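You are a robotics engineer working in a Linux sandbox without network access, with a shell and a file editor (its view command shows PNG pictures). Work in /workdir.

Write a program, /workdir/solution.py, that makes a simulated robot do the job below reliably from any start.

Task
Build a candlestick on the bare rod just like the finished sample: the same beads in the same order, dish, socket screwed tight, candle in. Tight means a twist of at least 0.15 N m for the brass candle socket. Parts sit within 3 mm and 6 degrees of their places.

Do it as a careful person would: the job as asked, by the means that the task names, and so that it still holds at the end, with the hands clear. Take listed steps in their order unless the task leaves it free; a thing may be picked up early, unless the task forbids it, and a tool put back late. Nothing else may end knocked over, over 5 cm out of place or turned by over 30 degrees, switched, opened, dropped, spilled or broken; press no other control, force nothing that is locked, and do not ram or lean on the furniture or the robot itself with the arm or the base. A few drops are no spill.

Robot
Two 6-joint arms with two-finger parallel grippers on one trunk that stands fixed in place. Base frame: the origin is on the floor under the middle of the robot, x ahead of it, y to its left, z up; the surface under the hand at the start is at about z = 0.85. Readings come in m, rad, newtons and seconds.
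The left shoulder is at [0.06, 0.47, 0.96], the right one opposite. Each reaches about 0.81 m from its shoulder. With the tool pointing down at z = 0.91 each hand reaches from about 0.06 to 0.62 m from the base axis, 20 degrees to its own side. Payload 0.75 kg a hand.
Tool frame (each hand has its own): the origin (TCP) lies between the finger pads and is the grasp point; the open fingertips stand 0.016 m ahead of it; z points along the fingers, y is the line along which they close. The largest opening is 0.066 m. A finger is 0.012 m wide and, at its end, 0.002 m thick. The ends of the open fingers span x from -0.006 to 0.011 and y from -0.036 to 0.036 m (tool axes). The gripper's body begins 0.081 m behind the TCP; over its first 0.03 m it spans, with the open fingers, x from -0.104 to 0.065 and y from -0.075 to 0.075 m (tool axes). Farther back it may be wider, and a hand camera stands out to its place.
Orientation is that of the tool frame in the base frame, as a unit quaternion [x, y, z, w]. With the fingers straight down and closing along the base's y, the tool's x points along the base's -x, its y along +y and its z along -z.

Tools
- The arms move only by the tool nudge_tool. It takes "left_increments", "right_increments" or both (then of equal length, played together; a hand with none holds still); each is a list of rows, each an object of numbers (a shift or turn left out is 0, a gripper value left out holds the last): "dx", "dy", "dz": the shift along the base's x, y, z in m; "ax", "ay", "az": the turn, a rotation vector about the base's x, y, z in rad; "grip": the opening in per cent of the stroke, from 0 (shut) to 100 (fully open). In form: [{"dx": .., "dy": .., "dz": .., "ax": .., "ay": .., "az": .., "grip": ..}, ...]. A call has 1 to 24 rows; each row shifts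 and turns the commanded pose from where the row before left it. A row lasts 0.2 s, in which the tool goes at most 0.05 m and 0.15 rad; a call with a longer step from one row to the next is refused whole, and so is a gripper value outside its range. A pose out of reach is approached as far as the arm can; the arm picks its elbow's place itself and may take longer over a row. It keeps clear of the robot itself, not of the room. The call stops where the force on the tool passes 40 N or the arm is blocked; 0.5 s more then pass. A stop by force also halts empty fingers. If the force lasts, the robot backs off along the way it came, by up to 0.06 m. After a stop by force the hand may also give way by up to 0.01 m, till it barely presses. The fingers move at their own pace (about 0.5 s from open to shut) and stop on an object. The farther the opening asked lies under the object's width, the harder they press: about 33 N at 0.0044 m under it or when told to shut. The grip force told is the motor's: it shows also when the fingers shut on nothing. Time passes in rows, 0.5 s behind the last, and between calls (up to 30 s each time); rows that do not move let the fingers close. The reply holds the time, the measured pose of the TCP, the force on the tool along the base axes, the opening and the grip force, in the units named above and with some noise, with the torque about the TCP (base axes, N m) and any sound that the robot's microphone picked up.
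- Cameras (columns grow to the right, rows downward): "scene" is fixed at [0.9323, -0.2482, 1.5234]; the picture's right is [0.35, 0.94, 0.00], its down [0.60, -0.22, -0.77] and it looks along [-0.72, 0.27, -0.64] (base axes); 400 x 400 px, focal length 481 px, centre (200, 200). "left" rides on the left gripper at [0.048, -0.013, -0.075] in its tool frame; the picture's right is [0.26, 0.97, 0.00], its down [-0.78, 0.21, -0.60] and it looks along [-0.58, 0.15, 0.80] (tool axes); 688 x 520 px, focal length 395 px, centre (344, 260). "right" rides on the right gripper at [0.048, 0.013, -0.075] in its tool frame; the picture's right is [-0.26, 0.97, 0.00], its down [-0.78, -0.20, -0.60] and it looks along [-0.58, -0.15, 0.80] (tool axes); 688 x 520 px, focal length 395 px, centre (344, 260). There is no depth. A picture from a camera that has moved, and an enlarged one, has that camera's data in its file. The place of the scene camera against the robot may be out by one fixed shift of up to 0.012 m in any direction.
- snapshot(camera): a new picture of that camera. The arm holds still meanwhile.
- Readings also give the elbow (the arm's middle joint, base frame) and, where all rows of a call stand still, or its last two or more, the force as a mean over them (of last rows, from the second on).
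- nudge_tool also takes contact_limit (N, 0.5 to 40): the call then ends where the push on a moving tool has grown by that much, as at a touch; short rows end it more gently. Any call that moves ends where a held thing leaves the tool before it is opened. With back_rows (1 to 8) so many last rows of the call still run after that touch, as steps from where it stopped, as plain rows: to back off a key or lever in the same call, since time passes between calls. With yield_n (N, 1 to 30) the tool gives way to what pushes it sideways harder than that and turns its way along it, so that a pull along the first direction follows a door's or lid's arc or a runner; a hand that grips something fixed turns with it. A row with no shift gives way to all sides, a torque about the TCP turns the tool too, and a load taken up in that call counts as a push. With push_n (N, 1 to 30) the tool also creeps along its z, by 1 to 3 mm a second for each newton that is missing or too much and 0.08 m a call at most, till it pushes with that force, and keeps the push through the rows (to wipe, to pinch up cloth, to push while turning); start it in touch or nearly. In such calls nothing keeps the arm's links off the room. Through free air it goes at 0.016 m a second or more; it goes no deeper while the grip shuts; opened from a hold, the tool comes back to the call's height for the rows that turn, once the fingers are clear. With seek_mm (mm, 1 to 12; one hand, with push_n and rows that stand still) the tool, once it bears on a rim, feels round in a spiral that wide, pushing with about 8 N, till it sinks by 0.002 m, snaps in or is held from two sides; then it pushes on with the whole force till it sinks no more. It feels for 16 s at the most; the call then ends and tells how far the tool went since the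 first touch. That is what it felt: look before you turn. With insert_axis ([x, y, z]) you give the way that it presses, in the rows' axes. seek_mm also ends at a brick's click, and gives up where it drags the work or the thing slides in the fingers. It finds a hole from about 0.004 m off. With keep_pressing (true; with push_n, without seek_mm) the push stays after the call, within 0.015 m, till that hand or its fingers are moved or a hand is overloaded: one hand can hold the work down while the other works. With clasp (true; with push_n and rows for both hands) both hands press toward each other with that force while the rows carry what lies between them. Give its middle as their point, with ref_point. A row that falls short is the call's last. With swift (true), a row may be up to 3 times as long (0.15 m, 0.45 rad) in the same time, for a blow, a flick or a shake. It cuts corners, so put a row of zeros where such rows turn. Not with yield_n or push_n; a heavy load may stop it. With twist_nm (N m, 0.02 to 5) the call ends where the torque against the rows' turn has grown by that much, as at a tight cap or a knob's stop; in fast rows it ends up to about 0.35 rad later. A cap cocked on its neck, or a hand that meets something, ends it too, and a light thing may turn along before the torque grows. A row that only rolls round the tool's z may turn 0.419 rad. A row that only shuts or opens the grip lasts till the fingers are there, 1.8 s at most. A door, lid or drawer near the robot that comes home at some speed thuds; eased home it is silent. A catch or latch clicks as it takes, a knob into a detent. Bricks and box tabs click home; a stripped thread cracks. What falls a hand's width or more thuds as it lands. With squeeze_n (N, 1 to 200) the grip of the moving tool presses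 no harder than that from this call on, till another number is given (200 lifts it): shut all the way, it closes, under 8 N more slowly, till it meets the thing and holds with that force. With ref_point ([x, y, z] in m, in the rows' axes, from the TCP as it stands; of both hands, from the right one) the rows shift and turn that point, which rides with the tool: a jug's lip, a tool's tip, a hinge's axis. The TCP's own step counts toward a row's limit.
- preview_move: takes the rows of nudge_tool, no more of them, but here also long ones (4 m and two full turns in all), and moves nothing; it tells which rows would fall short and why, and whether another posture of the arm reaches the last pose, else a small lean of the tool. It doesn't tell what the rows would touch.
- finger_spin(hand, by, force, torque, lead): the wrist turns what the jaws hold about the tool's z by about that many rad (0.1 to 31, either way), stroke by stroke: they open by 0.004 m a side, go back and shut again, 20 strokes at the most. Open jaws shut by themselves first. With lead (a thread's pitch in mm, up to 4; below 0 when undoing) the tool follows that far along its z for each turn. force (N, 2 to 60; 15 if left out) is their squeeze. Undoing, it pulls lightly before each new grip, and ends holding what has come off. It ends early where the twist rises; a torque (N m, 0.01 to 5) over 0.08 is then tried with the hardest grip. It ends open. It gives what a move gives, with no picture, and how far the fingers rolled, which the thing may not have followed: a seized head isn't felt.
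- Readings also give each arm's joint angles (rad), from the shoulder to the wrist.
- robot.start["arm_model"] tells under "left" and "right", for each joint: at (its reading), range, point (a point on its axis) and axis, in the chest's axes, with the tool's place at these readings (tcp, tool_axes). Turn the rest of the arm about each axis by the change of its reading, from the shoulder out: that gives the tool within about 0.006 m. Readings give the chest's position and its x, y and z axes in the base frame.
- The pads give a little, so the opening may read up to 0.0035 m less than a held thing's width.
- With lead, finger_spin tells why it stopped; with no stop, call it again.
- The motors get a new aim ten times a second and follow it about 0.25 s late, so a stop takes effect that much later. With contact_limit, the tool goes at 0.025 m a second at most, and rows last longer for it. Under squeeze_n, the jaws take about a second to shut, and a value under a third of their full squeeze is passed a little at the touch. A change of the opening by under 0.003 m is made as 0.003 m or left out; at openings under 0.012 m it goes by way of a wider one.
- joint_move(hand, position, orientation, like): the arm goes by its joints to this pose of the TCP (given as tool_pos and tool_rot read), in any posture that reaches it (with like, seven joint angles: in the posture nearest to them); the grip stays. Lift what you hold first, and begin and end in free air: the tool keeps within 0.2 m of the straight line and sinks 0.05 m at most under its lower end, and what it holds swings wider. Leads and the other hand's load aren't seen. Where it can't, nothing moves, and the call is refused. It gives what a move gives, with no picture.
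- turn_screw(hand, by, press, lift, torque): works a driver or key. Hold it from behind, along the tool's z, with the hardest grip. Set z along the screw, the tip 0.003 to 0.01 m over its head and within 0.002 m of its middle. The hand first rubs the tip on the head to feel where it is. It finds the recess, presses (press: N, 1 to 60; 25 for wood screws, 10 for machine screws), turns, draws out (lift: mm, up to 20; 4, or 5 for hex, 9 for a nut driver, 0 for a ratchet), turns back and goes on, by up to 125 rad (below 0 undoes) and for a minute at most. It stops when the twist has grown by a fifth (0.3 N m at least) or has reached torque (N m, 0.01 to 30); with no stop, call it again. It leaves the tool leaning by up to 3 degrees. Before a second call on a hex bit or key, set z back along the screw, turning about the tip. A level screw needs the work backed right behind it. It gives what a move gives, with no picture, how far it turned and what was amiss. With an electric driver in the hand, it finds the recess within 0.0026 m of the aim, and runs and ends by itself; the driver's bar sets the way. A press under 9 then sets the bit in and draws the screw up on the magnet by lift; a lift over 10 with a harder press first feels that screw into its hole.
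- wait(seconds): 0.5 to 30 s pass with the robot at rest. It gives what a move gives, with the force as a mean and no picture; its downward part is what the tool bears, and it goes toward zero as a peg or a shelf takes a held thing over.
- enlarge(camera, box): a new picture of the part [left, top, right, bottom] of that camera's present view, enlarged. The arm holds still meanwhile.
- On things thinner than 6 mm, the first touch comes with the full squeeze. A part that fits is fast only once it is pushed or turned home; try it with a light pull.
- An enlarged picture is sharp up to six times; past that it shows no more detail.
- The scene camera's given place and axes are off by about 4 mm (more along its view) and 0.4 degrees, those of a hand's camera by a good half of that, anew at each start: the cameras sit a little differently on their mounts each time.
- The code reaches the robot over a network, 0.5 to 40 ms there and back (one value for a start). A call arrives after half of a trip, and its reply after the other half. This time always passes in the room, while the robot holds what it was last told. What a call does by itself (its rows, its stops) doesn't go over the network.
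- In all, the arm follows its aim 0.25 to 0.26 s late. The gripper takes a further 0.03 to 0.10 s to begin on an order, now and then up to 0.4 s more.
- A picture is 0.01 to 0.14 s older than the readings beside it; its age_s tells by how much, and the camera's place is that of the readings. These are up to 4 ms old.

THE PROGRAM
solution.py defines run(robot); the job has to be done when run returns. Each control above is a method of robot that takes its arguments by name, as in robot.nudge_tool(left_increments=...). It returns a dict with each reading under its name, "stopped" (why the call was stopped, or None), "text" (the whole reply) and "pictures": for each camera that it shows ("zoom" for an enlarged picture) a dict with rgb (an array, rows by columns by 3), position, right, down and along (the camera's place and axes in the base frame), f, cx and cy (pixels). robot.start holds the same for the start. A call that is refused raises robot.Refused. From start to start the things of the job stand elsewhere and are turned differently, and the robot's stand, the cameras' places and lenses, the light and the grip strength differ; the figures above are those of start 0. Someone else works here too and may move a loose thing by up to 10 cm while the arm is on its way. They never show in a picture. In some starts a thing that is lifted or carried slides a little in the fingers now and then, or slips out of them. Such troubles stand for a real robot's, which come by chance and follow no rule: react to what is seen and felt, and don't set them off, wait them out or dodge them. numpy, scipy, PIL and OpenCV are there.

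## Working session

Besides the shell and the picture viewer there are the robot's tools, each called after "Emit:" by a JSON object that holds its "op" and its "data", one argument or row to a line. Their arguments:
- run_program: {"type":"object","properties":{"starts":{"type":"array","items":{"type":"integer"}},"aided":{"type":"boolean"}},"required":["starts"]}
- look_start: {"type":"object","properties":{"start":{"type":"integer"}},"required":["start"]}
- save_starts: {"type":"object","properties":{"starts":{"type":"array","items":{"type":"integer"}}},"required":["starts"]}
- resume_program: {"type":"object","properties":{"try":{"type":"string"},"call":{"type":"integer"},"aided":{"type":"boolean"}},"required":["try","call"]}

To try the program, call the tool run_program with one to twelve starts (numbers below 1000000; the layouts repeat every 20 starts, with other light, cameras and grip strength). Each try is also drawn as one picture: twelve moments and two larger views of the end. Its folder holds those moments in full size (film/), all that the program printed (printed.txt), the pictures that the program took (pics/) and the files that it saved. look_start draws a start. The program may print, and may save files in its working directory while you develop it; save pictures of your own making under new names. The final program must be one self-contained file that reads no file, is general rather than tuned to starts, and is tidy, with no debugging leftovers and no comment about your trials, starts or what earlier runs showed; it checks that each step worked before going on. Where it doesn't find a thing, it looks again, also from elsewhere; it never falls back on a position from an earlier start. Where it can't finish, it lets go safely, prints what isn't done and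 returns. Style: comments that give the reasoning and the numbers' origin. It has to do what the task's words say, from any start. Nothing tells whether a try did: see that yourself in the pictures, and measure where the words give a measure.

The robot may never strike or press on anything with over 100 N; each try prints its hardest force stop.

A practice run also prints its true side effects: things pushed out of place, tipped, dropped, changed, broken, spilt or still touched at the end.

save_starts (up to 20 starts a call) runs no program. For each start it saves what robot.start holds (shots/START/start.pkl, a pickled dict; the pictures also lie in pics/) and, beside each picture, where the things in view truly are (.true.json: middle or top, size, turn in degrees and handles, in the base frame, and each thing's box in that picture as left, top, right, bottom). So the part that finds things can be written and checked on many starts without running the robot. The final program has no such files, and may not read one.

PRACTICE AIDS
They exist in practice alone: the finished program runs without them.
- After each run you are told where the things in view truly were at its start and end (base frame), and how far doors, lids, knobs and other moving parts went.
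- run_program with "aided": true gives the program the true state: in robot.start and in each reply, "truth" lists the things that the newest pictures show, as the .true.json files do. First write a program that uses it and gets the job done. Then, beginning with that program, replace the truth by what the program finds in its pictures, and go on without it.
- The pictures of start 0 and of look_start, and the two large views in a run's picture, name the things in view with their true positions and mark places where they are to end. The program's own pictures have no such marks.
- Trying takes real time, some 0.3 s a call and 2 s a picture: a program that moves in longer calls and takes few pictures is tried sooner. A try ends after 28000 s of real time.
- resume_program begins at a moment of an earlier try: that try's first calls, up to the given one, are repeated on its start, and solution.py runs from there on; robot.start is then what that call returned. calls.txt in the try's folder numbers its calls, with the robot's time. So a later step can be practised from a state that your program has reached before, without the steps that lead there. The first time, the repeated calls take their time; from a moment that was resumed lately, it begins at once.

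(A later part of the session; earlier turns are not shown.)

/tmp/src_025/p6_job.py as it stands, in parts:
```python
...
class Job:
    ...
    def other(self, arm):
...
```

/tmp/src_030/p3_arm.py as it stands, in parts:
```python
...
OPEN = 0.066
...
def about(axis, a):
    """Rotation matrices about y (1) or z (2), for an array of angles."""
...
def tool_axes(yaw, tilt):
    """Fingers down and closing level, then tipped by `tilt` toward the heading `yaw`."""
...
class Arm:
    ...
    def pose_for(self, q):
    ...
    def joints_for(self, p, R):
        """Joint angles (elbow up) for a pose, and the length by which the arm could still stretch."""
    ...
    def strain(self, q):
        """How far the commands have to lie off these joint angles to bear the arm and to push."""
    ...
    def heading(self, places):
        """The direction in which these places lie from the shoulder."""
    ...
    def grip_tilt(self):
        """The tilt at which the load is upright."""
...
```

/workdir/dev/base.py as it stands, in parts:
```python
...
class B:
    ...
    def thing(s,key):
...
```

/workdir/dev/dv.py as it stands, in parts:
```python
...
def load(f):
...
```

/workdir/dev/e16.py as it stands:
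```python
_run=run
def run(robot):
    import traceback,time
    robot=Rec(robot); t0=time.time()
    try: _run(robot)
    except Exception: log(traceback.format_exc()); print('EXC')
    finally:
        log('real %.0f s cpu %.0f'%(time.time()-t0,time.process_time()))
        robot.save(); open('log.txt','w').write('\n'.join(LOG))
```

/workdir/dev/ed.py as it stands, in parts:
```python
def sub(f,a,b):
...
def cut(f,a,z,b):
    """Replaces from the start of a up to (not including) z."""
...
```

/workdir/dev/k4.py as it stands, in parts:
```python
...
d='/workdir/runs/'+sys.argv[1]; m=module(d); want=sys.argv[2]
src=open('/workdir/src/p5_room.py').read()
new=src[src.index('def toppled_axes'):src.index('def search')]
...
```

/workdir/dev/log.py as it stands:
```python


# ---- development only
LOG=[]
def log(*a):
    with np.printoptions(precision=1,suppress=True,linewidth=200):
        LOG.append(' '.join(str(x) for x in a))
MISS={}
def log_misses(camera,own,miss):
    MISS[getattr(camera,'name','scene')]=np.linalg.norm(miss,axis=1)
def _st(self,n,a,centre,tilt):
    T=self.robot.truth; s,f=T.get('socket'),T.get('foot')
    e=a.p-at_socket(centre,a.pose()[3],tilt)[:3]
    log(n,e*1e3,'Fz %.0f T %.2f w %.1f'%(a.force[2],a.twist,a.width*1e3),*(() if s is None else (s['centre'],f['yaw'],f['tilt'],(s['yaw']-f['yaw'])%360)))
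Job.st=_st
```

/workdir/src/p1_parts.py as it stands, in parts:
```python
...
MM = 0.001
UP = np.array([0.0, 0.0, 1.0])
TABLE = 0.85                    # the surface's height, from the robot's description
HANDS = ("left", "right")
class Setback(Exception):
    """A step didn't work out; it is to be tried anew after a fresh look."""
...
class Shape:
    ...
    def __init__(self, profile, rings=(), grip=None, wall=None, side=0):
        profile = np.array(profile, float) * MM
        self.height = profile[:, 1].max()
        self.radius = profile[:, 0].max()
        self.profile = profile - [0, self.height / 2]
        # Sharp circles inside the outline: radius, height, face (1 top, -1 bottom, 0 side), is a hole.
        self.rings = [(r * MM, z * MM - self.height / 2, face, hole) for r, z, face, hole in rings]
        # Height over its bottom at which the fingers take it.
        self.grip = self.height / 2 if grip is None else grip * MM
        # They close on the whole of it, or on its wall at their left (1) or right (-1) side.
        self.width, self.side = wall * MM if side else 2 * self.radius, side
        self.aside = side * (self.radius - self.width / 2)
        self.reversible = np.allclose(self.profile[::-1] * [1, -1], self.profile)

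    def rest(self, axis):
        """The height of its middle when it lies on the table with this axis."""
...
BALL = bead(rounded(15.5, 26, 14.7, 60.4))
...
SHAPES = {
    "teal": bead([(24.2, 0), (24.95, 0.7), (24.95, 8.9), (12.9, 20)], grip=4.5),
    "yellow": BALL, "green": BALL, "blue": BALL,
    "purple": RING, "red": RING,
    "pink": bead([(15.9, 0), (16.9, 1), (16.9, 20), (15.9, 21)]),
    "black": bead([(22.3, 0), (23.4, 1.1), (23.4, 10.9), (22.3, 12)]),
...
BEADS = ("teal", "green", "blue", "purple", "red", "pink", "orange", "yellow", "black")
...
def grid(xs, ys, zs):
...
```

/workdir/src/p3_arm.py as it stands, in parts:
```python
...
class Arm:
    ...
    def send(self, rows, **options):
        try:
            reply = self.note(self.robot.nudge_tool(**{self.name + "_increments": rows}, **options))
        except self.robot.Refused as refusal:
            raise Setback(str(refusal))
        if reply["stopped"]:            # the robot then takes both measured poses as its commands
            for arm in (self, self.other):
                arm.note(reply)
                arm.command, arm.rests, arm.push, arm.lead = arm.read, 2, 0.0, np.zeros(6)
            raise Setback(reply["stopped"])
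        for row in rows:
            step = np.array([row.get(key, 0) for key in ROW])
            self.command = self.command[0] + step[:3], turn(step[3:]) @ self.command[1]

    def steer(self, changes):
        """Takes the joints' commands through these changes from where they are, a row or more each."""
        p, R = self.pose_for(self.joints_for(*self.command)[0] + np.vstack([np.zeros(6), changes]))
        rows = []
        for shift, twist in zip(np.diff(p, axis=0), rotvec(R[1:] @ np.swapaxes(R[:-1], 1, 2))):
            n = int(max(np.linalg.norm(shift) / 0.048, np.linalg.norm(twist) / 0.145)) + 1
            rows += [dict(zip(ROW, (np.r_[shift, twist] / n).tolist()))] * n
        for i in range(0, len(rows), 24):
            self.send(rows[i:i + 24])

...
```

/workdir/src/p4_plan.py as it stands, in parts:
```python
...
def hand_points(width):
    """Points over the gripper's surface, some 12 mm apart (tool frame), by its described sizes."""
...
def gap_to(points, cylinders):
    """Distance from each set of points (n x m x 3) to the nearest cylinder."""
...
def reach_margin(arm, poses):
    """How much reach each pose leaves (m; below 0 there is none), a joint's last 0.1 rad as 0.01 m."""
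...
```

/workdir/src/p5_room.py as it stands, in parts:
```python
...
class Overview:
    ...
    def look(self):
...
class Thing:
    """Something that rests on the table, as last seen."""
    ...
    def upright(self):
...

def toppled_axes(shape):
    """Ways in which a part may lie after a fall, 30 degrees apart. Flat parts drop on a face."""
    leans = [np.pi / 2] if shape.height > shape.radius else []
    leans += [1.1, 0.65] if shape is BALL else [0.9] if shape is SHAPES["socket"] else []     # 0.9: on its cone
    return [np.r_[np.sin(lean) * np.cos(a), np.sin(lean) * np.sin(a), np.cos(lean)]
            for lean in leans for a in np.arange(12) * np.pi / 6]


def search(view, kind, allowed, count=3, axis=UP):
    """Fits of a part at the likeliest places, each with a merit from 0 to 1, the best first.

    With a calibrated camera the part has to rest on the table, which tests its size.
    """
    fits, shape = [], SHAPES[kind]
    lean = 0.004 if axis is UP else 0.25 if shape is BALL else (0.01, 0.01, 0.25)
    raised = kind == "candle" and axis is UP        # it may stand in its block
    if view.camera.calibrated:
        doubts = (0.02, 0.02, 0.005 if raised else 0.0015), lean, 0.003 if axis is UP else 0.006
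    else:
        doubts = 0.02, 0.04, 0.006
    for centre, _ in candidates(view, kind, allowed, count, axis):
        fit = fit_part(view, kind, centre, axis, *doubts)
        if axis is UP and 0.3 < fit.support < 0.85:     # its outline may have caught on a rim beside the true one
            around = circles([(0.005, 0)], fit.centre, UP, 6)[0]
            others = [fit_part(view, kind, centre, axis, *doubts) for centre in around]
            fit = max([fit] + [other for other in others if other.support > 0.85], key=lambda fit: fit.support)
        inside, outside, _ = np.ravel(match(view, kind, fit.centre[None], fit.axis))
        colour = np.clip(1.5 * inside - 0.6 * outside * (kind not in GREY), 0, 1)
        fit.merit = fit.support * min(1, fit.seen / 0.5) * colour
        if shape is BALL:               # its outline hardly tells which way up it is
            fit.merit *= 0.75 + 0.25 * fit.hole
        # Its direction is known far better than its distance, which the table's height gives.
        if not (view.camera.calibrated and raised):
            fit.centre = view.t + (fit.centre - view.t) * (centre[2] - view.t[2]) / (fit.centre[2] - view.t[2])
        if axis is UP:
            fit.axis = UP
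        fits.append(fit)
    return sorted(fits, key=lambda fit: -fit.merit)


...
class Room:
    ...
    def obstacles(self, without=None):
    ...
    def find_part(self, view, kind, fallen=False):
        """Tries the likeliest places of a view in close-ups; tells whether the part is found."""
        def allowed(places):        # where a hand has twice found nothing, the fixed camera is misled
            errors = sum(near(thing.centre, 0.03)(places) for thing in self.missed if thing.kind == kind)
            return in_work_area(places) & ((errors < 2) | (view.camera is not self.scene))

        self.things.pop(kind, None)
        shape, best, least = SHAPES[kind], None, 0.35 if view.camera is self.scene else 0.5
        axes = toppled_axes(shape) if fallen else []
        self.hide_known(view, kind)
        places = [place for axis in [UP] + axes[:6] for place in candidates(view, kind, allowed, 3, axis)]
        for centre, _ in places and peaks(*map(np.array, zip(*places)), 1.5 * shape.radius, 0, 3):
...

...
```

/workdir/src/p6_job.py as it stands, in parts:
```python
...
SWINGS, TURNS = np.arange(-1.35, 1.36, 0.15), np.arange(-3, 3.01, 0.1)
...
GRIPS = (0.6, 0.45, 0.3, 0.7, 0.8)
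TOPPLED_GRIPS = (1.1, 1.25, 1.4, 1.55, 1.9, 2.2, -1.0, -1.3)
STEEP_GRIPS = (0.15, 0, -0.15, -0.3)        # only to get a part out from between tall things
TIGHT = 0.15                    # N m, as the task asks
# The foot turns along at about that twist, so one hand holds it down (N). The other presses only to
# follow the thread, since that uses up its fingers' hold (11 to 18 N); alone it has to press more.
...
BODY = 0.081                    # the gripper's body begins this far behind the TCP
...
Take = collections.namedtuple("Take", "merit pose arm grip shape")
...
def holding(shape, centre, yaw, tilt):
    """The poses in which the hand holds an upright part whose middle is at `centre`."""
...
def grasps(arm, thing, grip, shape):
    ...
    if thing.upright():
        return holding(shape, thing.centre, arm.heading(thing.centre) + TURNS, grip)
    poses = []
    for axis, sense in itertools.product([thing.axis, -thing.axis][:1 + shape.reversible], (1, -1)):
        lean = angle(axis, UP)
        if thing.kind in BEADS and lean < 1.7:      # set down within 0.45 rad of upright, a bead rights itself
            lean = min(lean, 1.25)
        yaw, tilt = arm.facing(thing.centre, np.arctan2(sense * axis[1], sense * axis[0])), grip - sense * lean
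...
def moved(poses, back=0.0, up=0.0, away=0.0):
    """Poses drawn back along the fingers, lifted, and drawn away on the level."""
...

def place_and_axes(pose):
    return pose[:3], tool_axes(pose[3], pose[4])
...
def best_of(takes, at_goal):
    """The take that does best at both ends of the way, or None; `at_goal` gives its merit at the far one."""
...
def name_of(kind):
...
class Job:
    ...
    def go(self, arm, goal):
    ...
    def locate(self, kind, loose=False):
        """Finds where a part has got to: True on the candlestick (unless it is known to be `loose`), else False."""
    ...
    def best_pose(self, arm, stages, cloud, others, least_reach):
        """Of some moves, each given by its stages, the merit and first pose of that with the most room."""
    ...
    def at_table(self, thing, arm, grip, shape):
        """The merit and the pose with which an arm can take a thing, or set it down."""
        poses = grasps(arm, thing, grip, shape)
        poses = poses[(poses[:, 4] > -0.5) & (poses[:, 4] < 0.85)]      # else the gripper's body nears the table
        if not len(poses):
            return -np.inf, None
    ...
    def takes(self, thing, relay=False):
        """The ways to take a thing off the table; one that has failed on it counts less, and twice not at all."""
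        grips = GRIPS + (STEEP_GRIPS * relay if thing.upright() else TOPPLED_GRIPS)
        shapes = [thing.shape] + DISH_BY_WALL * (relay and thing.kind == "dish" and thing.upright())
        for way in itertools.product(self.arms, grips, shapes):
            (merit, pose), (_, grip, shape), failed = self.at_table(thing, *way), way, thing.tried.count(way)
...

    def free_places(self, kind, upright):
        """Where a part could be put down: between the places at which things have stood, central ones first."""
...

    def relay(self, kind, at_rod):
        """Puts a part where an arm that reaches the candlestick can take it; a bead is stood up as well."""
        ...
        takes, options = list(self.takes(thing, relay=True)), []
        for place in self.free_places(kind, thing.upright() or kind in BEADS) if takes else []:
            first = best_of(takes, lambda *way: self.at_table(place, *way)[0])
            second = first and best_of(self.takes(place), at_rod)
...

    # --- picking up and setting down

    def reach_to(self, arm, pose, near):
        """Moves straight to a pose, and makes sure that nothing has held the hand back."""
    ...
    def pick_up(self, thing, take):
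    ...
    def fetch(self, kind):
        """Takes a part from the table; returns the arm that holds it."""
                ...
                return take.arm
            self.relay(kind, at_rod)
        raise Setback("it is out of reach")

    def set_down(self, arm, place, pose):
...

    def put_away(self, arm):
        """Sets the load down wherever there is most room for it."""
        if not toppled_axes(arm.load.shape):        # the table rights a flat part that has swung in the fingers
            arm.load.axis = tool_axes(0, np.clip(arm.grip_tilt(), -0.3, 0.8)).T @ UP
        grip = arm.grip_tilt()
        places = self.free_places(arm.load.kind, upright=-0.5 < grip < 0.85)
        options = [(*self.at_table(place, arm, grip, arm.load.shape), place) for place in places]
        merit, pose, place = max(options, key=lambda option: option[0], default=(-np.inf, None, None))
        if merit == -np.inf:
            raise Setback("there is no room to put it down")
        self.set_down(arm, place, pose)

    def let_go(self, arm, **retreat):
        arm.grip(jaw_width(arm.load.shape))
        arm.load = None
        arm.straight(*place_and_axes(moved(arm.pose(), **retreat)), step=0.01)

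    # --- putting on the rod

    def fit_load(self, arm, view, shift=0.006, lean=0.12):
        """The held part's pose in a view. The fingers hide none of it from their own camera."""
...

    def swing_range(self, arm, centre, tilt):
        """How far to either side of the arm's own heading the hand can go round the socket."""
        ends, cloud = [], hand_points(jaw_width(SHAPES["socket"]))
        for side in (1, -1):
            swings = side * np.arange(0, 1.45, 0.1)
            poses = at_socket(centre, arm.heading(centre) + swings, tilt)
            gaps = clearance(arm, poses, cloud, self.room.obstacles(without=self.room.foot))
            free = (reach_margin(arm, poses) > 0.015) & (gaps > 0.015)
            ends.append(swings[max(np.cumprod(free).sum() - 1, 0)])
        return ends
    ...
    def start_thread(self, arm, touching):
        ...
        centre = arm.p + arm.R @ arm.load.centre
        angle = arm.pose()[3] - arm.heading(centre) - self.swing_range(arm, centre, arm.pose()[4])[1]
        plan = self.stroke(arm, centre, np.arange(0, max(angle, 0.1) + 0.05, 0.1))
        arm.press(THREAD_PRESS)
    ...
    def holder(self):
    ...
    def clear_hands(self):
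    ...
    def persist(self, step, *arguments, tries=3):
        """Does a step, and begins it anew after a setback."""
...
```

```bash
cd /workdir; cat dev/mk.sh; cat dev/rec.py 2>/dev/null | head -60; cat > /tmp/a.py <<'E'
import pickle,numpy as np
np.set_printoptions(precision=3,suppress=True,linewidth=200)
L=pickle.load(open('/workdir/runs/038_start57/log.pkl','rb'))['log']
for n in (500,503,508,511,515,516,519,522,523):
    r=L[n-1]
    print(n,r['call'],np.array(r.get('right_joint angles',0)))
    for k in r:
        if 'reach' in k: print('    ',k,':',r[k])
    if n in (519,522):
        rows=r['args']['right_increments']
        print(np.array([[x.get(k,0) for k in ('dx','dy','dz','ax','ay','az')] for x in rows])[:10])
        print(r.get('text','')[:900])
E
python3 /tmp/a.py; grep -n "socket" runs/038_start57/log.txt | cut -c1-200 | head -40
```

```text
#!/bin/bash
cd /workdir; cat src/p*.py dev/log.py dev/rec.py "$@" > solution.py; python3 -m py_compile solution.py


# ---- development only: records every call
import pickle as _pk
class Rec:
    def __init__(s,r):
        s._r=r; s.start=r.start; s.Refused=r.Refused; s.log=[]; s.truth={}; s.n=0; s._t(r.start); s.clock=0
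    def _t(s,r):
        K={'teal':'teal','yellow':'yellow','green':'green','blue':'blue ball','purple':'purple','red':'red ring','pink':'pink','black':'black disc','orange':'orange','dish':'drip dish','socket':'socket','candle':'cream candle','foot':'candlestick foot','sample':'sample','block':'candle block'}
        for t in r.get('truth') or []:
            for k,n in K.items():
                if n in t['name'] and 'centre' in t: s.truth[k]=t
            if 'cup' in t['name']: s.truth['cup%d'%round(t['centre'][1]*20)]=t
    def __getattr__(s,name):
        f=getattr(s._r,name)
        def g(**k):
            r=f(**k); s._t(r); s.n+=1; s.clock=r.get('clock',s.clock)
            d={a:b for a,b in r.items() if a!='pictures'}; d.update(call=name,args=k,n=s.n)
            if r.get('pictures'): d['pics']={c:{a:b for a,b in p.items() if a!='rgb'} for c,p in r['pictures'].items()}
            s.log.append(d); return r
        return g
    def save(s,**k): _pk.dump(dict(log=s.log,start=s.start,**k),open('log.pkl','wb'))
def _register():
    import sys,types
    m=types.ModuleType('sol'); m.__dict__.update(globals()); sys.modules['sol']=m
    for v in list(globals().values()):
        if isinstance(v,type) and v.__module__==__name__: v.__module__='sol'
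def checkpoint(job,name):
    _register()
    class P(_pk.Pickler):
        def persistent_id(s,o): return 'robot' if isinstance(o,Rec) else None
    with open('ckpt_%s.pkl'%name,'wb') as f: P(f).dump((job,job.robot.n,job.robot.truth))
    log('CHECKPOINT',name,'call',job.robot.n)
def restore(robot,path):
    _register()
    class U(_pk.Unpickler):
        def persistent_load(s,o): return robot
    job,robot.n,t=U(open(path,'rb')).load(); robot.truth={**t,**robot.truth}
    return job
500 nudge_tool [ 0.906  0.457  0.     1.349  1.237  0.614 -1.546]
503 wait [ 0.916  0.485  0.     1.332  1.262  0.6   -1.58 ]
508 nudge_tool [ 0.918  0.506  0.     1.328  1.199  0.604 -1.511]
511 nudge_tool [ 1.066  0.422  0.     1.471  0.801  0.098 -0.935]
515 nudge_tool [ 1.068  0.422  0.     1.473  0.778  0.093 -0.913]
516 nudge_tool [ 1.066  0.269  0.     1.698  1.47   0.058 -1.639]
519 nudge_tool [ 1.07   0.255  0.     1.691  1.344  0.07  -1.501]
     right hand out of reach, approached as far as the arm can : row 4 (row 4: the arm can't take that pose from this posture; short by 0.014 m and 0.087 rad)
[[-0.001  0.003  0.013  0.015 -0.005  0.01 ]
 [-0.    -0.     0.003 -0.001  0.001  0.001]
 [-0.003  0.001  0.001 -0.     0.     0.005]
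 [-0.015 -0.001 -0.004 -0.077  0.046 -0.055]
 [-0.014  0.003 -0.024 -0.103  0.061 -0.048]
 [-0.016 -0.    -0.002 -0.069  0.048 -0.047]
 [-0.016 -0.    -0.002 -0.064  0.055 -0.048]
 [-0.009 -0.    -0.001 -0.035  0.028 -0.026]
 [-0.005 -0.    -0.    -0.02   0.017 -0.015]
 [-0.001 -0.     0.    -0.01   0.001 -0.005]]
clock: 627.3
left_tool_pos: [0.2099, 0.3589, 1.1385]
left_tool_rot: [0.214, 0.977, -0.007, 0.006]
left_ft_force: [0.6, -0.9, -0.3]
left_wrist_torque: [0.02, -0.01, 0.0]
left_gripper_width: 0.066
left_grasp_force: 0.1
left_joint angles: [0.628, -0.539, 0.0, 1.805, 0.01, 1.861, 0.199]
left_elbow: [-0.0231, 0.531, 1.248]
right_tool_pos: [0.3351, 0.0598, 1.0494]
right_tool_rot: [-0.493, 0.668, 0.27, 0.487]
right_ft_force: [2.5, 2.6, -1.8]
right_wrist_torque: [-0.02, 0.12, 0.09]
right_gripper_width: 0.0478
right_grasp_force: 0.0
right_joint angles: [1.07, 0.255, 0.0, 1.691, 1.344, 0.07, -1.501]
right_elbow: [0.1239, -0.3529, 1.2351]
right hand out of reach, approached as far as the arm can: row 4 (row 4: the arm can't take that pose from this posture; short by 0.014 m and 0.087 rad)
right joints allow a turn about the tool's z of: [4.538, -1.92]
chest position: [0.0, 0.0, 0.9599]
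chest axes: 
522 nudge_tool [ 1.072  0.253  0.     1.686  1.314  0.068 -1.471]
     right hand out of reach, approached as far as the arm can : row 1 (row 1: the arm can't take that pose from this posture; short by 0.011 m and 0.07 rad)
[[-0.001  0.011  0.008  0.072 -0.034  0.009]
 [-0.001  0.011  0.008  0.072 -0.034  0.009]
 [-0.018  0.013  0.016  0.106  0.015  0.096]
 [-0.018  0.013  0.016  0.106  0.015  0.096]
 [-0.018  0.013  0.016  0.106  0.015  0.096]
 [-0.018  0.013  0.016  0.106  0.015  0.096]
 [-0.018  0.013  0.016  0.106  0.015  0.096]
 [-0.018  0.013  0.016  0.106  0.015  0.096]
 [-0.018  0.013  0.016  0.106  0.015  0.096]
 [-0.018  0.013  0.016  0.106  0.015  0.096]]
clock: 629.3
left_tool_pos: [0.2099, 0.3589, 1.1385]
left_tool_rot: [0.214, 0.977, -0.007, 0.006]
left_ft_force: [-0.6, -0.1, 0.0]
left_wrist_torque: [-0.01, -0.02, -0.02]
left_gripper_width: 0.066
left_grasp_force: 0.1
left_joint angles: [0.628, -0.539, 0.0, 1.805, 0.01, 1.861, 0.199]
left_elbow: [-0.0231, 0.531, 1.248]
right_tool_pos: [0.334, 0.0609, 1.0521]
right_tool_rot: [-0.493, 0.667, 0.271, 0.489]
right_ft_force: [0.3, 0.7, -1.3]
right_wrist_torque: [0.0, 0.05, 0.1]
right_gripper_width: 0.0509
right_grasp_force: 0.1
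right_joint angles: [1.072, 0.253, 0.0, 1.686, 1.314, 0.068, -1.471]
right_elbow: [0.1239, -0.3529, 1.2351]
right hand out of reach, approached as far as the arm can: row 1 (row 1: the arm can't take that pose from this posture; short by 0.011 m and 0.07 rad)
right joints allow a turn about the tool's z of: [4.887, -1.745]
chest position: [0.0, 0.0, 0.9599]
chest axes
523 nudge_tool [ 1.059  0.23   0.     1.752  2.049  0.237 -2.   ]
13:  find socket [ 418.  -181.5  865. ] [  0.   0. 100.] merit 0.95
193:pick socket right yaw 1.27 tilt 0.80 [ 427.7 -180.4  865. ] (array([-0.7, -0.6,  0. ]), np.float64(0.95)) 3 miss 1.05
196:SETBACK put_on ('socket',) stopped in row 5 (right hand): the held thing left the tool; the commanded pose is now the measured one 433
201:  find socket [ 479.8 -184.1  865. ] [  0.   0. 100.] merit 0.72
202:  find socket [ 472.6 -183.7  863.8] [ 99.4 -11.   -0.2] merit 0.79
203:  find socket [ 472.5 -183.7  863.8] [99.3 11.7  0. ] merit 0.52
204:  find socket [ 475.4 -188.2  863.8] [48.7 87.4  0.1] merit 0.39
205:  find socket [ 477.7 -185.3  863.8] [  2.6 100.   -0. ] merit 0.46
206:  find socket [ 477.9 -185.1  863.8] [-53.2  84.7   0. ] merit 0.51
207:  find socket [ 479.  -184.4  863.8] [-99.3  11.8  -0. ] merit 0.85
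208:  find socket [ 479.  -184.4  863.8] [-99.4  10.8  -0. ] merit 0.90
209:  find socket [ 478.2 -182.2  863.8] [-96.8 -25.    0. ] merit 0.58
210:  find socket [ 477.6 -181.1  863.8] [-19.1 -98.2   0. ] merit 0.47
211:  find socket [ 477.8 -181.2  863.8] [-16.8 -98.6   0. ] merit 0.45
212:  find socket [ 471.  -186.1  863.8] [ 66.2 -75.   -0. ] merit 0.60
213:  find socket [ 472.6 -183.7  863.8] [ 99.3 -11.4  -0.2] merit 0.78
214:  find socket [ 471.8 -183.4  866.1] [78.3 -1.1 62.1] merit 0.76
215:  find socket [ 479.8 -183.9  866.1] [77.7  9.8 62.2] merit 0.65
216:  find socket [ 474.2 -189.3  866.1] [38.1 68.5 62.2] merit 0.46
217:  find socket [ 478.  -187.1  866.1] [ 1.2 78.3 62.2] merit 0.44
218:  find socket [ 479.4 -184.2  866.1] [-31.8  71.6  62.2] merit 0.42
219:  find socket [ 480.5 -184.2  866.1] [-76.2  17.9  62.2] merit 0.63
220:  find socket [ 480.5 -184.4  866.1] [-77.7   9.5  62.2] merit 0.64
221:  find socket [ 478.9 -186.   866.1] [-70.6 -34.   62.1] merit 0.46
222:  find socket [ 481.5 -186.9  866.1] [-36.4 -69.3  62.2] merit 0.48
223:  find socket [ 476.3 -177.7  866.1] [  5.8 -78.1  62.2] merit 0.35
224:  find socket [ 479.9 -183.3  866.1] [ 35.2 -69.9  62.2] merit 0.31
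225:  find socket [ 473.6 -182.8  866.1] [77.8 -8.8 62.2] merit 0.65
226:  find socket [ 479.7 -184.1  865. ] [  0.   0. 100.] merit 0.78
227:  find socket [ 472.7 -183.8  863.8] [ 99.4 -10.9  -0.3] merit 0.77
228:  find socket [ 472.4 -183.3  863.8] [97.4 22.8 -0. ] merit 0.53
229:  find socket [ 475.8 -188.2  863.8] [40.1 91.6  0. ] merit 0.33
230:  find socket [ 480.6 -182.9  863.8] [ 4.5 99.9 -0. ] merit 0.40
231:  find socket [ 473.3 -188.3  863.8] [-68.4  73.   -0. ] merit 0.43
232:  find socket [ 479.  -184.4  863.8] [-99.3  11.8  -0. ] merit 0.89
233:  find socket [ 479.1 -184.4  863.8] [-99.4  10.9  -0. ] merit 0.91
234:  find socket [ 477.6 -181.4  863.8] [-93.9 -34.4  -0. ] merit 0.64
235:  find socket [ 477.4 -181.   863.8] [-20.5 -97.9   0. ] merit 0.46
236:  find socket [ 480.5 -185.7  863.8] [  3.2 -99.9   0. ] merit 0.34
237:  find socket [ 471.  -186.1  863.8] [ 69.5 -71.9   0. ] merit 0.57
```

```bash
cd /workdir; cat dev/k14.py dev/k15.py dev/k16.py dev/slips.py dev/e18.py dev/e19.py; ls /tmp/dish | wc -l; ls /tmp/dish | head; ls runs | sed 's/_.*//' | uniq -c | tail -14
```

```text
exec(open('/workdir/dev/replay.py').read().split("if __name__")[0])
import io,contextlib
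name=sys.argv[1]; d='/workdir/runs/'+name; m=module(d)
fp=m.fit_part; S={}
def f(view,kind,centre,axis=m.UP,*a,**k):
    fit=fp(view,kind,centre,axis,*a,**k); t=m.REC.truth.get('dish')
    if kind=='dish' and t and np.linalg.norm(centre-t['centre'])<.02 and view.camera.calibrated and fit.seen>.4 and view.f/view.depth(centre)>900:
        where=sys._getframe(1).f_code.co_name
        if where in('search','fit_load','shows_seated') and m.RP.file not in S:
            S[m.RP.file]=dict(run=name,file=m.RP.file,where=where,f=view.f,centre=view.centre,t=view.t,R=view.R,rgb=view.rgb.astype(np.float16),free=view.free.astype(np.uint8),start=np.array(centre),axis=np.array(axis),args=a,fit=(fit.centre.copy(),fit.axis.copy(),fit.support,fit.seen),truth=t)
    return fit
m.fit_part=f
with contextlib.redirect_stdout(io.StringIO()): play(d,m)
pickle.dump(list(S.values()),open('/tmp/dish/%s.pkl'%name,'wb')); print(name,len(S),end='; ')
import sys,glob,pickle,types,collections,re
import numpy as np,cv2
np.set_printoptions(precision=2,suppress=True,linewidth=220)
def build(subs=()):
    s=''.join(open(f).read() for f in sorted(glob.glob('/workdir/src/p[012]*.py')))
    for a,b in subs: assert s.count(a)==1,a; s=s.replace(a,b)
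    m=types.ModuleType('x'); exec(s,m.__dict__); return m
def view(m,d):
    v=object.__new__(m.View); v.t,v.R,v.f,v.centre=d['t'],d['R'],d['f'],d['centre']; v.rgb=d['rgb'].astype(np.float32); v.size=np.array(v.rgb.shape[1::-1])
    v.hsv=cv2.cvtColor(v.rgb,cv2.COLOR_RGB2HSV); v.tone=cv2.transform(v.rgb,np.float32([[.33,.33,.33],[1.3,-1.3,0],[0,1.3,-1.3]])); v.free=d['free'].astype(np.float32); v.likeness={}; return v
def data():
    for f in sorted(glob.glob('/tmp/dish/*.pkl')):
        yield from pickle.load(open(f,'rb'))
RIM=('[(3.5, 3, 1, False), (24.3, 8.2, 1, False)]','[(3.5, 3, 1, False), (24.3, 8.2, 1, False), (27.85, 8.2, 0, False)]')
L='    hole = brighter * within('
def rule(code): return (L,'    if kind == "dish":\n'+code+'\n'+L)
GREYIN='''        grey = pick(view.like("foot"), line)
        gi = (grey[:, k - 3] + grey[:, k - 4] + grey[:, k - 5]) / 3
        go = (grey[:, k + 3] + grey[:, k + 4] + grey[:, k + 5]) / 3
'''
V={'old':(),'rim':(RIM,),'max.5':(rule('        outline = np.maximum(outline, 0.5)'),),'rim+max.5':(RIM,rule('        outline = np.maximum(outline, 0.5)')),
   'rim+max.7':(RIM,rule('        outline = np.maximum(outline, 0.7)')),
   'rim+grey':(RIM,rule(GREYIN+'        outline = (0.15 + 0.85 * np.maximum(gi, inside)) * (1 - 0.75 * np.maximum(outside, 0.6 * go))')),
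   'rim+out':(RIM,rule('        outline = (0.5 + 0.5 * inside) * (1 - 0.75 * outside)'))}
if __name__=='__main__':
    M={k:build(v) for k,v in V.items()}; rng=np.random.default_rng(0); R=[]
    for d in data():
        if d['where']=='shows_seated' and d['fit'][2]<.5: continue
        held=d['where']=='fit_load'; out={}
        c,a=(d['start'],d['axis']) if held or d['fit'][2]<.88 else d['fit'][:2]
        st=[(c+rng.normal(size=3)*[.002,.002,.001*held]*(i>0),M['old'].unit(a+rng.normal(size=3)*.04*held*(i>0))) for i in range(5)]
        for k,m in M.items():
            v=view(m,d); out[k]=[(f.centre,f.axis,f.support,f.hole) for f in (m.fit_part(v,'dish',*s,*d['args']) for s in st)]
        R.append(({k:d[k] for k in d if k not in('rgb','free')},out))
    pickle.dump(R,open('/tmp/dishres.pkl','wb'))
import pickle,collections,numpy as np
np.set_printoptions(precision=2,suppress=True,linewidth=220)
R=pickle.load(open('/tmp/dishres.pkl','rb')); T=collections.defaultdict(lambda:collections.defaultdict(list))
for d,out in R:
    al=[f for v in out.values() for f in v]; ray=(d['start']-d['t'])/np.linalg.norm(d['start']-d['t']); zoom='zoom' in d['file']
    def dist(a,b):
        e=a[0]-b[0]; return np.linalg.norm(e-ray*(e@ray)*(1 if zoom else .5))
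    ref=max(al,key=lambda f:sum(g[2]**4*(dist(f,g)<.0007) for g in al))
    g=d['where']+('-zoom' if zoom else '-hand')
    for k,v in out.items(): T[g][k]+=[(dist(f,ref)<.001,f[2],dist(f,ref)*1e3) for f in v]
    if '037_start43' in d['file'] and d['where']=='fit_load': print(d['file'][-13:],ref[0]*1e3,{k:[round(f[2],2) for f in v] for k,v in out.items()})
for g in T:
    print(g,len(T[g]['old'])//5)
    for k,v in T[g].items():
        v=np.array(v); ok=v[:,0]>0; print('   %-10s ok %.2f'%(k,ok.mean()),'sup ok',np.percentile(v[ok,1],[2,10,50]),'sup bad',np.percentile(v[~ok,1],[50,90,100]) if (~ok).any() else '','err',np.percentile(v[:,2],[50,90,99]))
import pickle,numpy as np,glob,sys,os
np.set_printoptions(precision=0,suppress=True)
for d in sorted(glob.glob('/workdir/runs/0[23]*')):
    if not os.path.exists(d+'/log.pkl'): continue
    if len(sys.argv)>1 and not any(a in d for a in sys.argv[1:]): continue
    L=pickle.load(open(d+'/log.pkl','rb'))['log']
    def T(r):
        t=r.get('truth') or []; t=t['things'] if isinstance(t,dict) else t
        return {x['name']:np.array(x['centre']) for x in t if 'centre' in x}
    for i,r in enumerate(L):
        if 'held thing left' in str(r.get('stopped')):
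            h='left' if 'left hand' in r['stopped'] else 'right'
            j=max(k for k in range(i) if L[k].get(h+'_tool_pos') is not None)
            p0=np.array(L[j][h+'_tool_pos']); t=T(L[j])
            if not t: print(d[-14:],i,'no truth'); continue
            n=min(t,key=lambda n:np.linalg.norm(t[n]-p0))
            after=[T(x)[n] for x in L[i+1:i+8] if n in T(x)]
            p=np.array(r[h+'_tool_pos'])
            print(os.path.basename(d),i,n,'from',p0*1e3,'stop at',p*1e3,r['stopped'][11:17],'ends',after and after[-1]*1e3,'moved',after and (after[-1]-p)[:2]*1e3)
_mount=Job.mount; DROPPED=set()
def _m(self,arm):
    kind=arm.load.kind
    if kind in DROPPED or kind=='teal': return _mount(self,arm)
    DROPPED.add(kind); rng=np.random.default_rng(int(self.room.foot.centre[0]*1e4)+len(DROPPED))
    grip=arm.grip_tilt(); turn_by=rng.uniform(.7,1.) if kind in('yellow','green') else 1.1 if kind in('pink','orange') else .5
    opts=[(*self.at_table(arm,pl,grip),pl) for pl in self.free_places(kind,True)]
    opts=[o for o in opts if o[0]>-np.inf and min(clearance(arm,moved(o[1]+[0,0,.025,0,-turn_by*k],back=b),hand_points(OPEN),self.room.obstacles())[0] for b in(0,.05) for k in(.5,1))>.015 and reach_margin(arm,o[1]+[0,0,.025,0,-turn_by])[0]>.005]
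    if not opts: log('no place to drop'); return _mount(self,arm)
    _,pose,pl=opts[rng.integers(len(opts))]
    pose=moved(pose,up=.04); self.go(arm,pose)
    pose[4]-=turn_by; pose[2]-=.02
    arm.straight(*place_and_axes(pose)); arm.grip(OPEN); arm.rest(3)
    arm.look(); log('DROP',kind,self.robot.truth[kind]['centre'],self.robot.truth[kind]['tilt'])
    raise Setback('dropped')
Job.mount=_m
_sd=Job.set_down
def _s(self,arm,place,pose):
    _sd(self,arm,place,pose); arm.look(); log('DROP set down',place.kind,place.centre*1e3,self.robot.truth[place.kind]['centre'],self.robot.truth[place.kind]['tilt'])
Job.set_down=_s
Job.screw=lambda self: None
Job.read_order=lambda self,foot: ['teal','yellow','pink','green']
_put=Job.put_on
def _p(self,kind):
    if kind=='dish': return
    return _put(self,kind)
_p.__name__='put_on'; Job.put_on=_p
# Forces relays with the rare grasps.
def _build(self):
    self.persist(self.clear_view); self.persist(self.survey)
    for arm in self.arms[::-1]: self.persist(self.learn_errors, arm)
    self.persist(self.survey)
    takes=Job.takes; global TURNS; full=TURNS
    tests=[('dish',0.6,1,0),('dish',0.15,-1,0),('dish',0.8,-1,0),('dish',-0.3,1,0),('dish',0.3,1,2),('dish',-0.15,0,0),('orange',-0.3,0,0),('green',0.3,0,2.2),('teal',0.45,0,2.2),('yellow',0,0,0),('socket',-0.3,0,0),('candle',0,0,0)]
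    for kind,grip,side,sw in tests:
        def forced(s,thing,relay=False):
            global TURNS
            if relay: TURNS=full[np.abs(full)>=sw]
            r=[t for t in takes(s,thing,relay) if not relay or (t.grip==grip and t.shape.side==side)]
            TURNS=full; return r
        Job.takes=forced
        log('TEST',kind,grip,side,sw,self.robot.n)
        try:
            if kind not in self.room.things: self.locate(kind,True)
            self.relay(kind,functools.cache(lambda arm,grip,_:self.at_rod(arm,kind,grip)[0]))
            t=self.robot.truth.get(kind); log('RESULT',self.room.things[kind].centre*1e3,t and (t['centre'],t['tilt']))
        except Setback as e:
            log('RESULT setback',e); self.clear_hands(); self.room.missed=[]
            if self.holder(): self.persist(self.put_away,self.holder())
    self.to_do=[]
Job.build=_build
43
025_start18.pkl
025_start4.pkl
025_start6.pkl
025_start9.pkl
026_start1.pkl
026_start12.pkl
026_start15.pkl
026_start18.pkl
026_start3.pkl
026_start4.pkl
      8 022
      8 023
      6 024
      4 025
      6 026
      4 027
      5 028
      6 029
     10 030
      5 034
      3 035
      3 036
     10 037
      8 038
```

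```bash
cd /workdir; cat > /tmp/a.py <<'E'
import pickle,glob
for f in sorted(glob.glob('/workdir/runs/03[1-8]_*/log.pkl')):
    L=pickle.load(open(f,'rb'))['log']
    n=[r['n'] for r in L if any('out of reach' in k for k in r)]
    if n: print(f,n[:10])
E
timeout 300 python3 /tmp/a.py; python3 dev/calls.py 038_start51 360 392 dish | cut -c1-200; ls runs/038_start51/pics | sed -n '/^3[6-9]/p'
```

```text
/workdir/runs/038_start57/log.pkl [519, 522, 540]
360 nudge l  3 [483. 167. 877.] yaw -0.14 tilt 0.61 w 64 F [-4.  4.  0.]  ('dish', [0.489, 0.17, 0.855], 0)
361 nudge l  1 [488. 167. 871.] yaw -0.13 tilt 0.62 w 64 F [-4.  4.  1.]  ('dish', [0.489, 0.17, 0.855], 0)
362 nudge l  1 [489. 165. 871.] yaw -0.14 tilt 0.62 w 55 F [-5.  4.  0.]  ('dish', [0.49, 0.169, 0.855], 0)
363 wait   ('dish', [0.49, 0.169, 0.855], 0)
364 nudge l  5 [488. 168. 910.] yaw -0.13 tilt 0.62 w 55 F [-1.  0. -3.]  ('dish', [0.488, 0.171, 0.893], 0)
365 nudge l 24 [ 379.   82. 1083.] yaw -0.77 tilt 0.59 w 55 F [-3.  6. -2.]  ('dish', [0.379, 0.084, 1.067], 1)
366 nudge l  4 [ 365.   61. 1088.] yaw -0.95 tilt 0.61 w 55 F [-2.  5. -3.]  ('dish', [0.365, 0.062, 1.073], 0)
367 nudge l  2 [ 365.   62. 1083.] yaw -0.95 tilt 0.60 w 55 F [ 2. -2.  2.]  ('dish', [0.365, 0.064, 1.068], 1)
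368 wait   ('dish', [0.365, 0.064, 1.067], 1)
369 snaps   ('dish', [0.365, 0.064, 1.067], 1)
370 enlar   ('dish', [0.365, 0.064, 1.067], 1)
371 nudge l  5 [ 365.   60. 1064.] yaw -0.96 tilt 0.60 w 19 F [ 1. -2.  0.] stopped in row 5 (left hand): the held thing left the tool;  ('dish', [0.452, 0.066, 0.854], 180)
372 wait   ('dish', [0.452, 0.066, 0.854], 180)
373 nudge l  1 [ 365.   61. 1064.] yaw -0.95 tilt 0.60 w 40 F [-0.  3. -2.]  ('dish', [0.452, 0.066, 0.854], 180)
374 nudge l  5 [ 336.  101. 1063.] yaw -0.96 tilt 0.59 w 40 F [ 4. -5.  2.]  ('dish', [0.452, 0.066, 0.854], 180)
375 snaps   ('dish', [0.452, 0.066, 0.854], 180)
376 wait   ('dish', [0.452, 0.066, 0.854], 180)
377 snaps   ('dish', [0.452, 0.066, 0.854], 180)
378 snaps   ('dish', [0.452, 0.066, 0.854], 180)
379 enlar   ('dish', [0.452, 0.066, 0.854], 180)
380 nudge l 15 [ 212.  360. 1145.] yaw -0.41 tilt 0.01 w 40 F [-1. -2. -4.]  ('dish', [0.452, 0.066, 0.854], 180)
381 snaps   ('dish', [0.452, 0.066, 0.854], 180)
382 enlar   ('dish', [0.452, 0.066, 0.854], 180)
383 enlar   ('dish', [0.452, 0.066, 0.854], 180)
384 nudge l 24 [ 435.  117. 1008.] yaw -2.27 tilt 0.39 w 40 F [-9.  5. -2.]  ('dish', [0.452, 0.066, 0.854], 180)
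385 nudge l  9 [467.  84. 911.] yaw -2.32 tilt 0.45 w 40 F [-10.   6.  -1.]  ('dish', [0.452, 0.066, 0.854], 180)
386 wait   ('dish', [0.452, 0.066, 0.854], 180)
387 snaps   ('dish', [0.452, 0.066, 0.854], 180)
388 snaps   ('dish', [0.452, 0.066, 0.854], 180)
389 nudge l  1 [467.  84. 911.] yaw -2.32 tilt 0.45 w 66 F [ 2. -2.  0.]  ('dish', [0.452, 0.066, 0.854], 180)
390 nudge l  3 [459.  74. 893.] yaw -2.32 tilt 0.44 w 66 F [11. -8. -1.]  ('dish', [0.452, 0.066, 0.854], 180)
391 nudge l  2 [459.  74. 894.] yaw -2.33 tilt 0.44 w 66 F [ 9. -6.  0.]  ('dish', [0.452, 0.066, 0.854], 180)
392 nudge l  3 [453.  67. 877.] yaw -2.32 tilt 0.43 w 66 F [ 2. -1.  2.]  ('dish', [0.452, 0.066, 0.854], 180)
366_right.json
366_right.png
367_zoom.json
367_zoom.png
373_scene.json
373_scene.png
377_right.json
377_right.png
381_right.json
381_right.png
382_scene.json
382_scene.png
387_left.json
387_left.png
388_scene.json
388_scene.png
```

```bash
cd /workdir; cp -r src /tmp/src_038; cat dev/ed.py; cat > /tmp/e.py <<'E'
import sys; sys.path.insert(0,'/workdir/dev')
from ed import *
# --- rows that fall short, and a straight wrist
sub('p3_arm.py','''            raise Setback(reply["stopped"])
''','''            raise Setback(reply["stopped"])
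        if "out of reach" in reply["text"]:     # that row was the last, and the command lies where the arm got to
            self.command, self.rests, self.lead = self.pose_for(self.q + self.strain(self.q)), 1, np.zeros(6)
            raise Setback("the arm has fallen short")
''')
sub('p3_arm.py','''        p, R = self.pose_for(self.joints_for(*self.command)[0] + np.vstack([np.zeros(6), changes]))
''','''        # With the wrist nearly straight, the command's two rolls may be far from the arm's.
        start = self.joints_for(*(self.command if self.q[4] > 0.2 else self.read))[0]
        p, R = self.pose_for(start + np.vstack([np.zeros(6), changes]))
''')
sub('p6_job.py','''    def swing_range(self, arm, centre, tilt):
        """How far to either side of the arm's own heading the hand can go round the socket."""
''','''    def swing_range(self, arm, centre, tilt, start=0.0):
        """The swings to which the hand can go round the socket, to either side of the swing `start`."""
''')
sub('p6_job.py','''            swings = side * np.arange(0, 1.45, 0.1)
''','''            swings = start + side * np.arange(0, 2.9, 0.1)
''')
sub('p6_job.py','''            free = (reach_margin(arm, poses) > 0.015) & (gaps > 0.015)
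''','''            free = (reach_margin(arm, poses) > 0.015) & (gaps > 0.015) & (np.abs(swings) < 1.45)
''')
sub('p6_job.py','''        angle = arm.pose()[3] - arm.heading(centre) - self.swing_range(arm, centre, arm.pose()[4])[1]
''','''        swing = arm.pose()[3] - arm.heading(centre)
        angle = swing - self.swing_range(arm, centre, arm.pose()[4], swing)[1]
''')
# --- parts that lie upside down
sub('p1_parts.py','''UP = np.array([0.0, 0.0, 1.0])
''','''UP, DOWN = np.array([0.0, 0.0, 1.0]), np.array([0.0, 0.0, -1.0])
''')
cut('p5_room.py','def toppled_axes(shape):','def search(view','''def leaning(lean):
    """Axes that lean by this angle, 30 degrees apart."""
    return [about(2, a) @ about(1, lean) @ UP for a in np.arange(12) * np.pi / 6]


def fallen_axes(shape):
    """Ways other than upright in which a part may lie after a fall."""
    leans = [np.pi / 2] if shape.rolls else []
    leans += [1.1, 0.65] if shape is BALL else [0.9] if shape is SHAPES["socket"] else []     # 0.9: on its cone
    upside_down = [DOWN] if shape.profile[-1, 0] > 0.01 and not shape.reversible else []      # on a wide top
    return upside_down + [axis for lean in leans for axis in leaning(lean)]


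''')
sub('p1_parts.py','''        self.reversible = np.allclose(self.profile[::-1] * [1, -1], self.profile)
''','''        self.reversible = np.allclose(self.profile[::-1] * [1, -1], self.profile)
        self.rolls = self.height > self.radius      # a flatter part drops on a face
''')
sub('p5_room.py','''    fits, shape = [], SHAPES[kind]
    lean = 0.004 if axis is UP else''','''    fits, shape, stands = [], SHAPES[kind], axis is UP or axis is DOWN
    lean = 0.004 if stands else''')
sub('p5_room.py','''lean, 0.003 if axis is UP else 0.006''','''lean, 0.003 if stands else 0.006''')
sub('p5_room.py','''        if axis is UP and 0.3 < fit.support < 0.85:     # its''','''        if stands and 0.3 < fit.support < 0.85:         # its''')
sub('p5_room.py','''        if axis is UP:
            fit.axis = UP
''','''        if stands:
            fit.axis = axis
''')
sub('p5_room.py','''axes = toppled_axes(shape) if fallen else []''','''axes = fallen_axes(shape) if fallen else []''')
sub('p5_room.py','''for axis in [UP] + axes[:6] for place''','''for axis in [UP] + axes[:7] for place''')
sub('p6_job.py','''STEEP_GRIPS = (0.15, 0, -0.15, -0.3)        # only to get a part out from between tall things
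''','''STEEP_GRIPS = (0.15, 0, -0.15, -0.3)        # only to get a part out from between tall things
TURNING_GRIPS = (2.4, 2.5, 2.6, 2.7)        # for a part that is upside down: the hand leans back as far as it can
''')
sub('p6_job.py','''        return holding(shape, thing.centre, arm.heading(thing.centre) + TURNS, grip)
    poses = []
''','''        return holding(shape, thing.centre, arm.heading(thing.centre) + TURNS, grip)
    if thing.axis is DOWN:
        mirrored = thing.centre + (shape.height - 2 * shape.grip) * UP      # the same place on the part is taken
        return holding(shape, mirrored, arm.heading(thing.centre) + TURNS, grip - np.pi)
    poses = []
''')
sub('p6_job.py','''def place_and_axes(pose):''','''def over_table(poses):
    """How far the gripper's body stays over the table: its camera on one side, its block on the other."""
    corners = np.array([[0.065, 0, -0.068], [-0.104, 0, -BODY]])
    return poses[:, 2] + np.min(tool_axes(poses[:, 3], poses[:, 4])[:, 2] @ corners.T, axis=1) - TABLE


def place_and_axes(pose):''')
sub('p6_job.py','''        poses = poses[(poses[:, 4] > -0.5) & (poses[:, 4] < 0.85)]      # else the gripper's body nears the table
''','''        poses = poses[over_table(poses) > 0.013]
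''')
sub('p6_job.py','''        grips = GRIPS + (STEEP_GRIPS * relay if thing.upright() else TOPPLED_GRIPS)
''','''        grips = GRIPS + (STEEP_GRIPS * relay if thing.upright() else TOPPLED_GRIPS)
        grips = TURNING_GRIPS if thing.axis is DOWN else grips
''')
cut('p6_job.py','    def free_places(self, kind, upright):','    def relay(self','''    def free_places(self, kind, lean=0.0, lift=0.0):
        """Where a part could be let go: between the places at which things have stood, central ones first."""
        shape = SHAPES[kind]
        places = grid(np.arange(0.2, 0.6, 0.025), np.arange(-0.4, 0.4, 0.025), [TABLE + 0.005])
        places = places[[cv2.pointPolygonTest(self.room.ground, tuple(place[:2]), True) > 0.005 for place in places]]
        room_needed = 0.025 + (np.hypot(*shape.profile.T).max() if lean else shape.radius)
        places = places[gap_to(places[:, None], self.room.obstacles(without=self.room.things.get(kind))) > room_needed]
        return [Thing(kind, np.r_[x, y, shape.rest(axis) + lift], axis)
                for x, y, _ in sorted(places, key=lambda place: abs(place[1]) + 0.5 * place[0])
                for axis in (leaning(lean)[::2] if lean else [UP])]

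''')
sub('p6_job.py','''        for place in self.free_places(kind, thing.upright() or kind in BEADS) if takes else []:
''','''        for place in self.free_places(kind, 0 if thing.upright() or kind in BEADS else np.pi / 2) if takes else []:
''')
sub('p6_job.py','''    # --- picking up and setting down
''','''    def turn_over(self, thing):
        """Sets a part that is upside down upright, or on its side if it is one that rolls."""
        take = best_of(self.takes(thing), lambda *way: 0)
        if take is None:
            self.room.missed.append(self.room.things.pop(thing.kind))
            raise Setback("no hand can turn the %s over" % name_of(thing.kind))
        self.pick_up(thing, take)
        self.put_away(take.arm)
        self.locate(thing.kind, loose=True)

    # --- picking up and setting down
''')
sub('p6_job.py','''            self.relay(kind, at_rod)
        raise''','''            if thing.axis is DOWN:
                self.turn_over(thing)
            else:
                self.relay(kind, at_rod)
        raise''')
cut('p6_job.py','    def put_away(self, arm):','    def let_go(','''    def put_away(self, arm):
        """Sets the load down wherever there is most room for it, from as low as the gripper's body allows."""
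        load, grip = arm.load, arm.grip_tilt()
        if load.shape.rolls:
            lean = 0 if -0.5 < grip < 0.85 else np.pi / 2
        elif grip > 2:          # it can't be turned all the way, but tips upright from 7 degrees past its edge
            lean = np.arctan2(load.shape.radius, load.shape.height / 2) - 0.12
        else:                   # the table rights a flat part that has swung in the fingers
            lean, grip = 0, np.clip(grip, -0.3, 0.8)
            load.axis = tool_axes(0, grip).T @ UP
        for lift in np.arange(0, 0.045, 0.004):
            places = self.free_places(load.kind, lean, lift)
            options = [(*self.at_table(place, arm, grip, load.shape), place) for place in places]
            merit, pose, place = max(options, key=lambda option: option[0], default=(-np.inf, None, None))
            if merit > -np.inf:
                log("put away", load.kind, place.centre * 1e3, "lean %.2f lift %.3f" % (lean, lift), pose[3:], "merit %.2f" % merit)  #DEV
                return self.set_down(arm, place, pose)
        raise Setback("there is no room to put it down")

''')
E
python3 /tmp/e.py; grep -n "toppled_axes\|free_places" src/*.py dev/plansim.py dev/e1[89].py
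```

```text
def sub(f,a,b):
    f='/workdir/src/'+f; s=open(f).read(); assert s.count(a)==1,(f,a,s.count(a)); open(f,'w').write(s.replace(a,b))
def cut(f,a,z,b):
    """Replaces from the start of a up to (not including) z."""
    f='/workdir/src/'+f; s=open(f).read(); assert s.count(a)==1,(f,a,s.count(a)); i=s.index(a); j=s.index(z,i); open(f,'w').write(s[:i]+b+s[j:])
src/p6_job.py:329:    def free_places(self, kind, lean=0.0, lift=0.0):
src/p6_job.py:344:        for place in self.free_places(kind, 0 if thing.upright() or kind in BEADS else np.pi / 2) if takes else []:
src/p6_job.py:448:            places = self.free_places(load.kind, lean, lift)
dev/e18.py:7:    opts=[(*self.at_table(arm,pl,grip),pl) for pl in self.free_places(kind,True)]
```

```bash
cd /workdir; cat > dev/e20.py <<'E'
# Turns parts upside down on purpose, then has the program find and right them.
def _truth(self,kind):
    t=self.robot.truth.get(kind); return t and (np.array(t['centre'])*1e3,t['tilt'])
def _take(self,thing,grips):
    takes=[Take(*self.at_table(thing,arm,g,thing.shape),arm,g,thing.shape) for arm in self.arms for g in grips]
    take=best_of(takes,lambda *w:0)
    if not take: raise Setback('dev: no take')
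    self.pick_up(thing,take); return take.arm,take.grip
def _release(self,arm,kind,tilt,z):
    rng=np.random.default_rng(self.robot.n); pl=self.free_places(kind,1.5)[::6]; best=[]
    for p in pl:
        yaws=arm.heading(p.centre)+TURNS; poses=np.c_[np.tile(np.r_[p.centre[:2],TABLE+z],(len(yaws),1)),yaws,0*yaws+tilt]
        m,pose=self.best_pose(arm,[poses,moved(poses,back=.05),moved(poses,up=.04)],hand_points(OPEN),self.room.obstacles(),.01)
        best.append((m+.3*rng.random(),pose))
    m,pose=max(best,key=lambda b:b[0])
    if m==-np.inf: raise Setback('dev: no room')
    self.go(arm,moved(pose,up=.04)); self.reach_to(arm,pose,.002)
    self.room.things[kind]=Thing(kind,np.r_[pose[:2],TABLE+.01]); self.let_go(arm,back=.05); arm.look()
def _flip(self,kind):
    arm,grip=_take(self,self.room.things[kind],(-.6,-.65))
    if kind!='socket': return _release(self,arm,kind,grip+(2.0 if kind=='dish' else 1.95),.062)
    _release(self,arm,kind,grip+1.57,.025); self.locate(kind,True)
    arm,grip=_take(self,self.room.things[kind],(-2.25,-2.3,-2.2))
    pl=[Thing(kind,p.centre+.001*UP,DOWN) for p in self.free_places(kind)]
    m,pose,p=max([(*self.at_table(p,arm,grip+2*np.pi,p.shape),p) for p in pl],key=lambda o:o[0])
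    if m==-np.inf: raise Setback('dev: no room')
    self.set_down(arm,p,pose); arm.look()
def _build(self):
    self.persist(self.clear_view); self.persist(self.survey)
    for arm in self.arms[::-1]: self.persist(self.learn_errors, arm)
    self.persist(self.survey)
    for kind in ('dish','teal','socket'):
        try:
            _flip(self,kind); log('RESULT flipped',kind,_truth(self,kind),self.robot.n)
            self.room.things.pop(kind,None); self.locate(kind,True)
            for i in range(3):
                t=self.room.things[kind]; log('RESULT found',kind,t.centre*1e3,t.axis*100,_truth(self,kind),self.robot.n)
                if _truth(self,kind)[1]<170: break
                if FORCE: t.axis=DOWN
                try:
                    if t.axis is DOWN: self.turn_over(t)
                    else: a=self.fetch(kind); log('RESULT FETCHED WRONGLY'); self.put_away(a); break
                except Setback as e:
                    log('RESULT setback',e); self.clear_hands()
                    if self.holder(): self.persist(self.put_away,self.holder())
                    if kind not in self.room.things: self.locate(kind,True)
        except Setback as e:
            log('RESULT setback',e); self.clear_hands(); self.room.missed=[]
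            if self.holder(): self.persist(self.put_away,self.holder())
    self.to_do=[]
Job.build=_build; FORCE=True
E
dev/mk.sh dev/e20.py dev/e16.py
```

```text
(no output)
```

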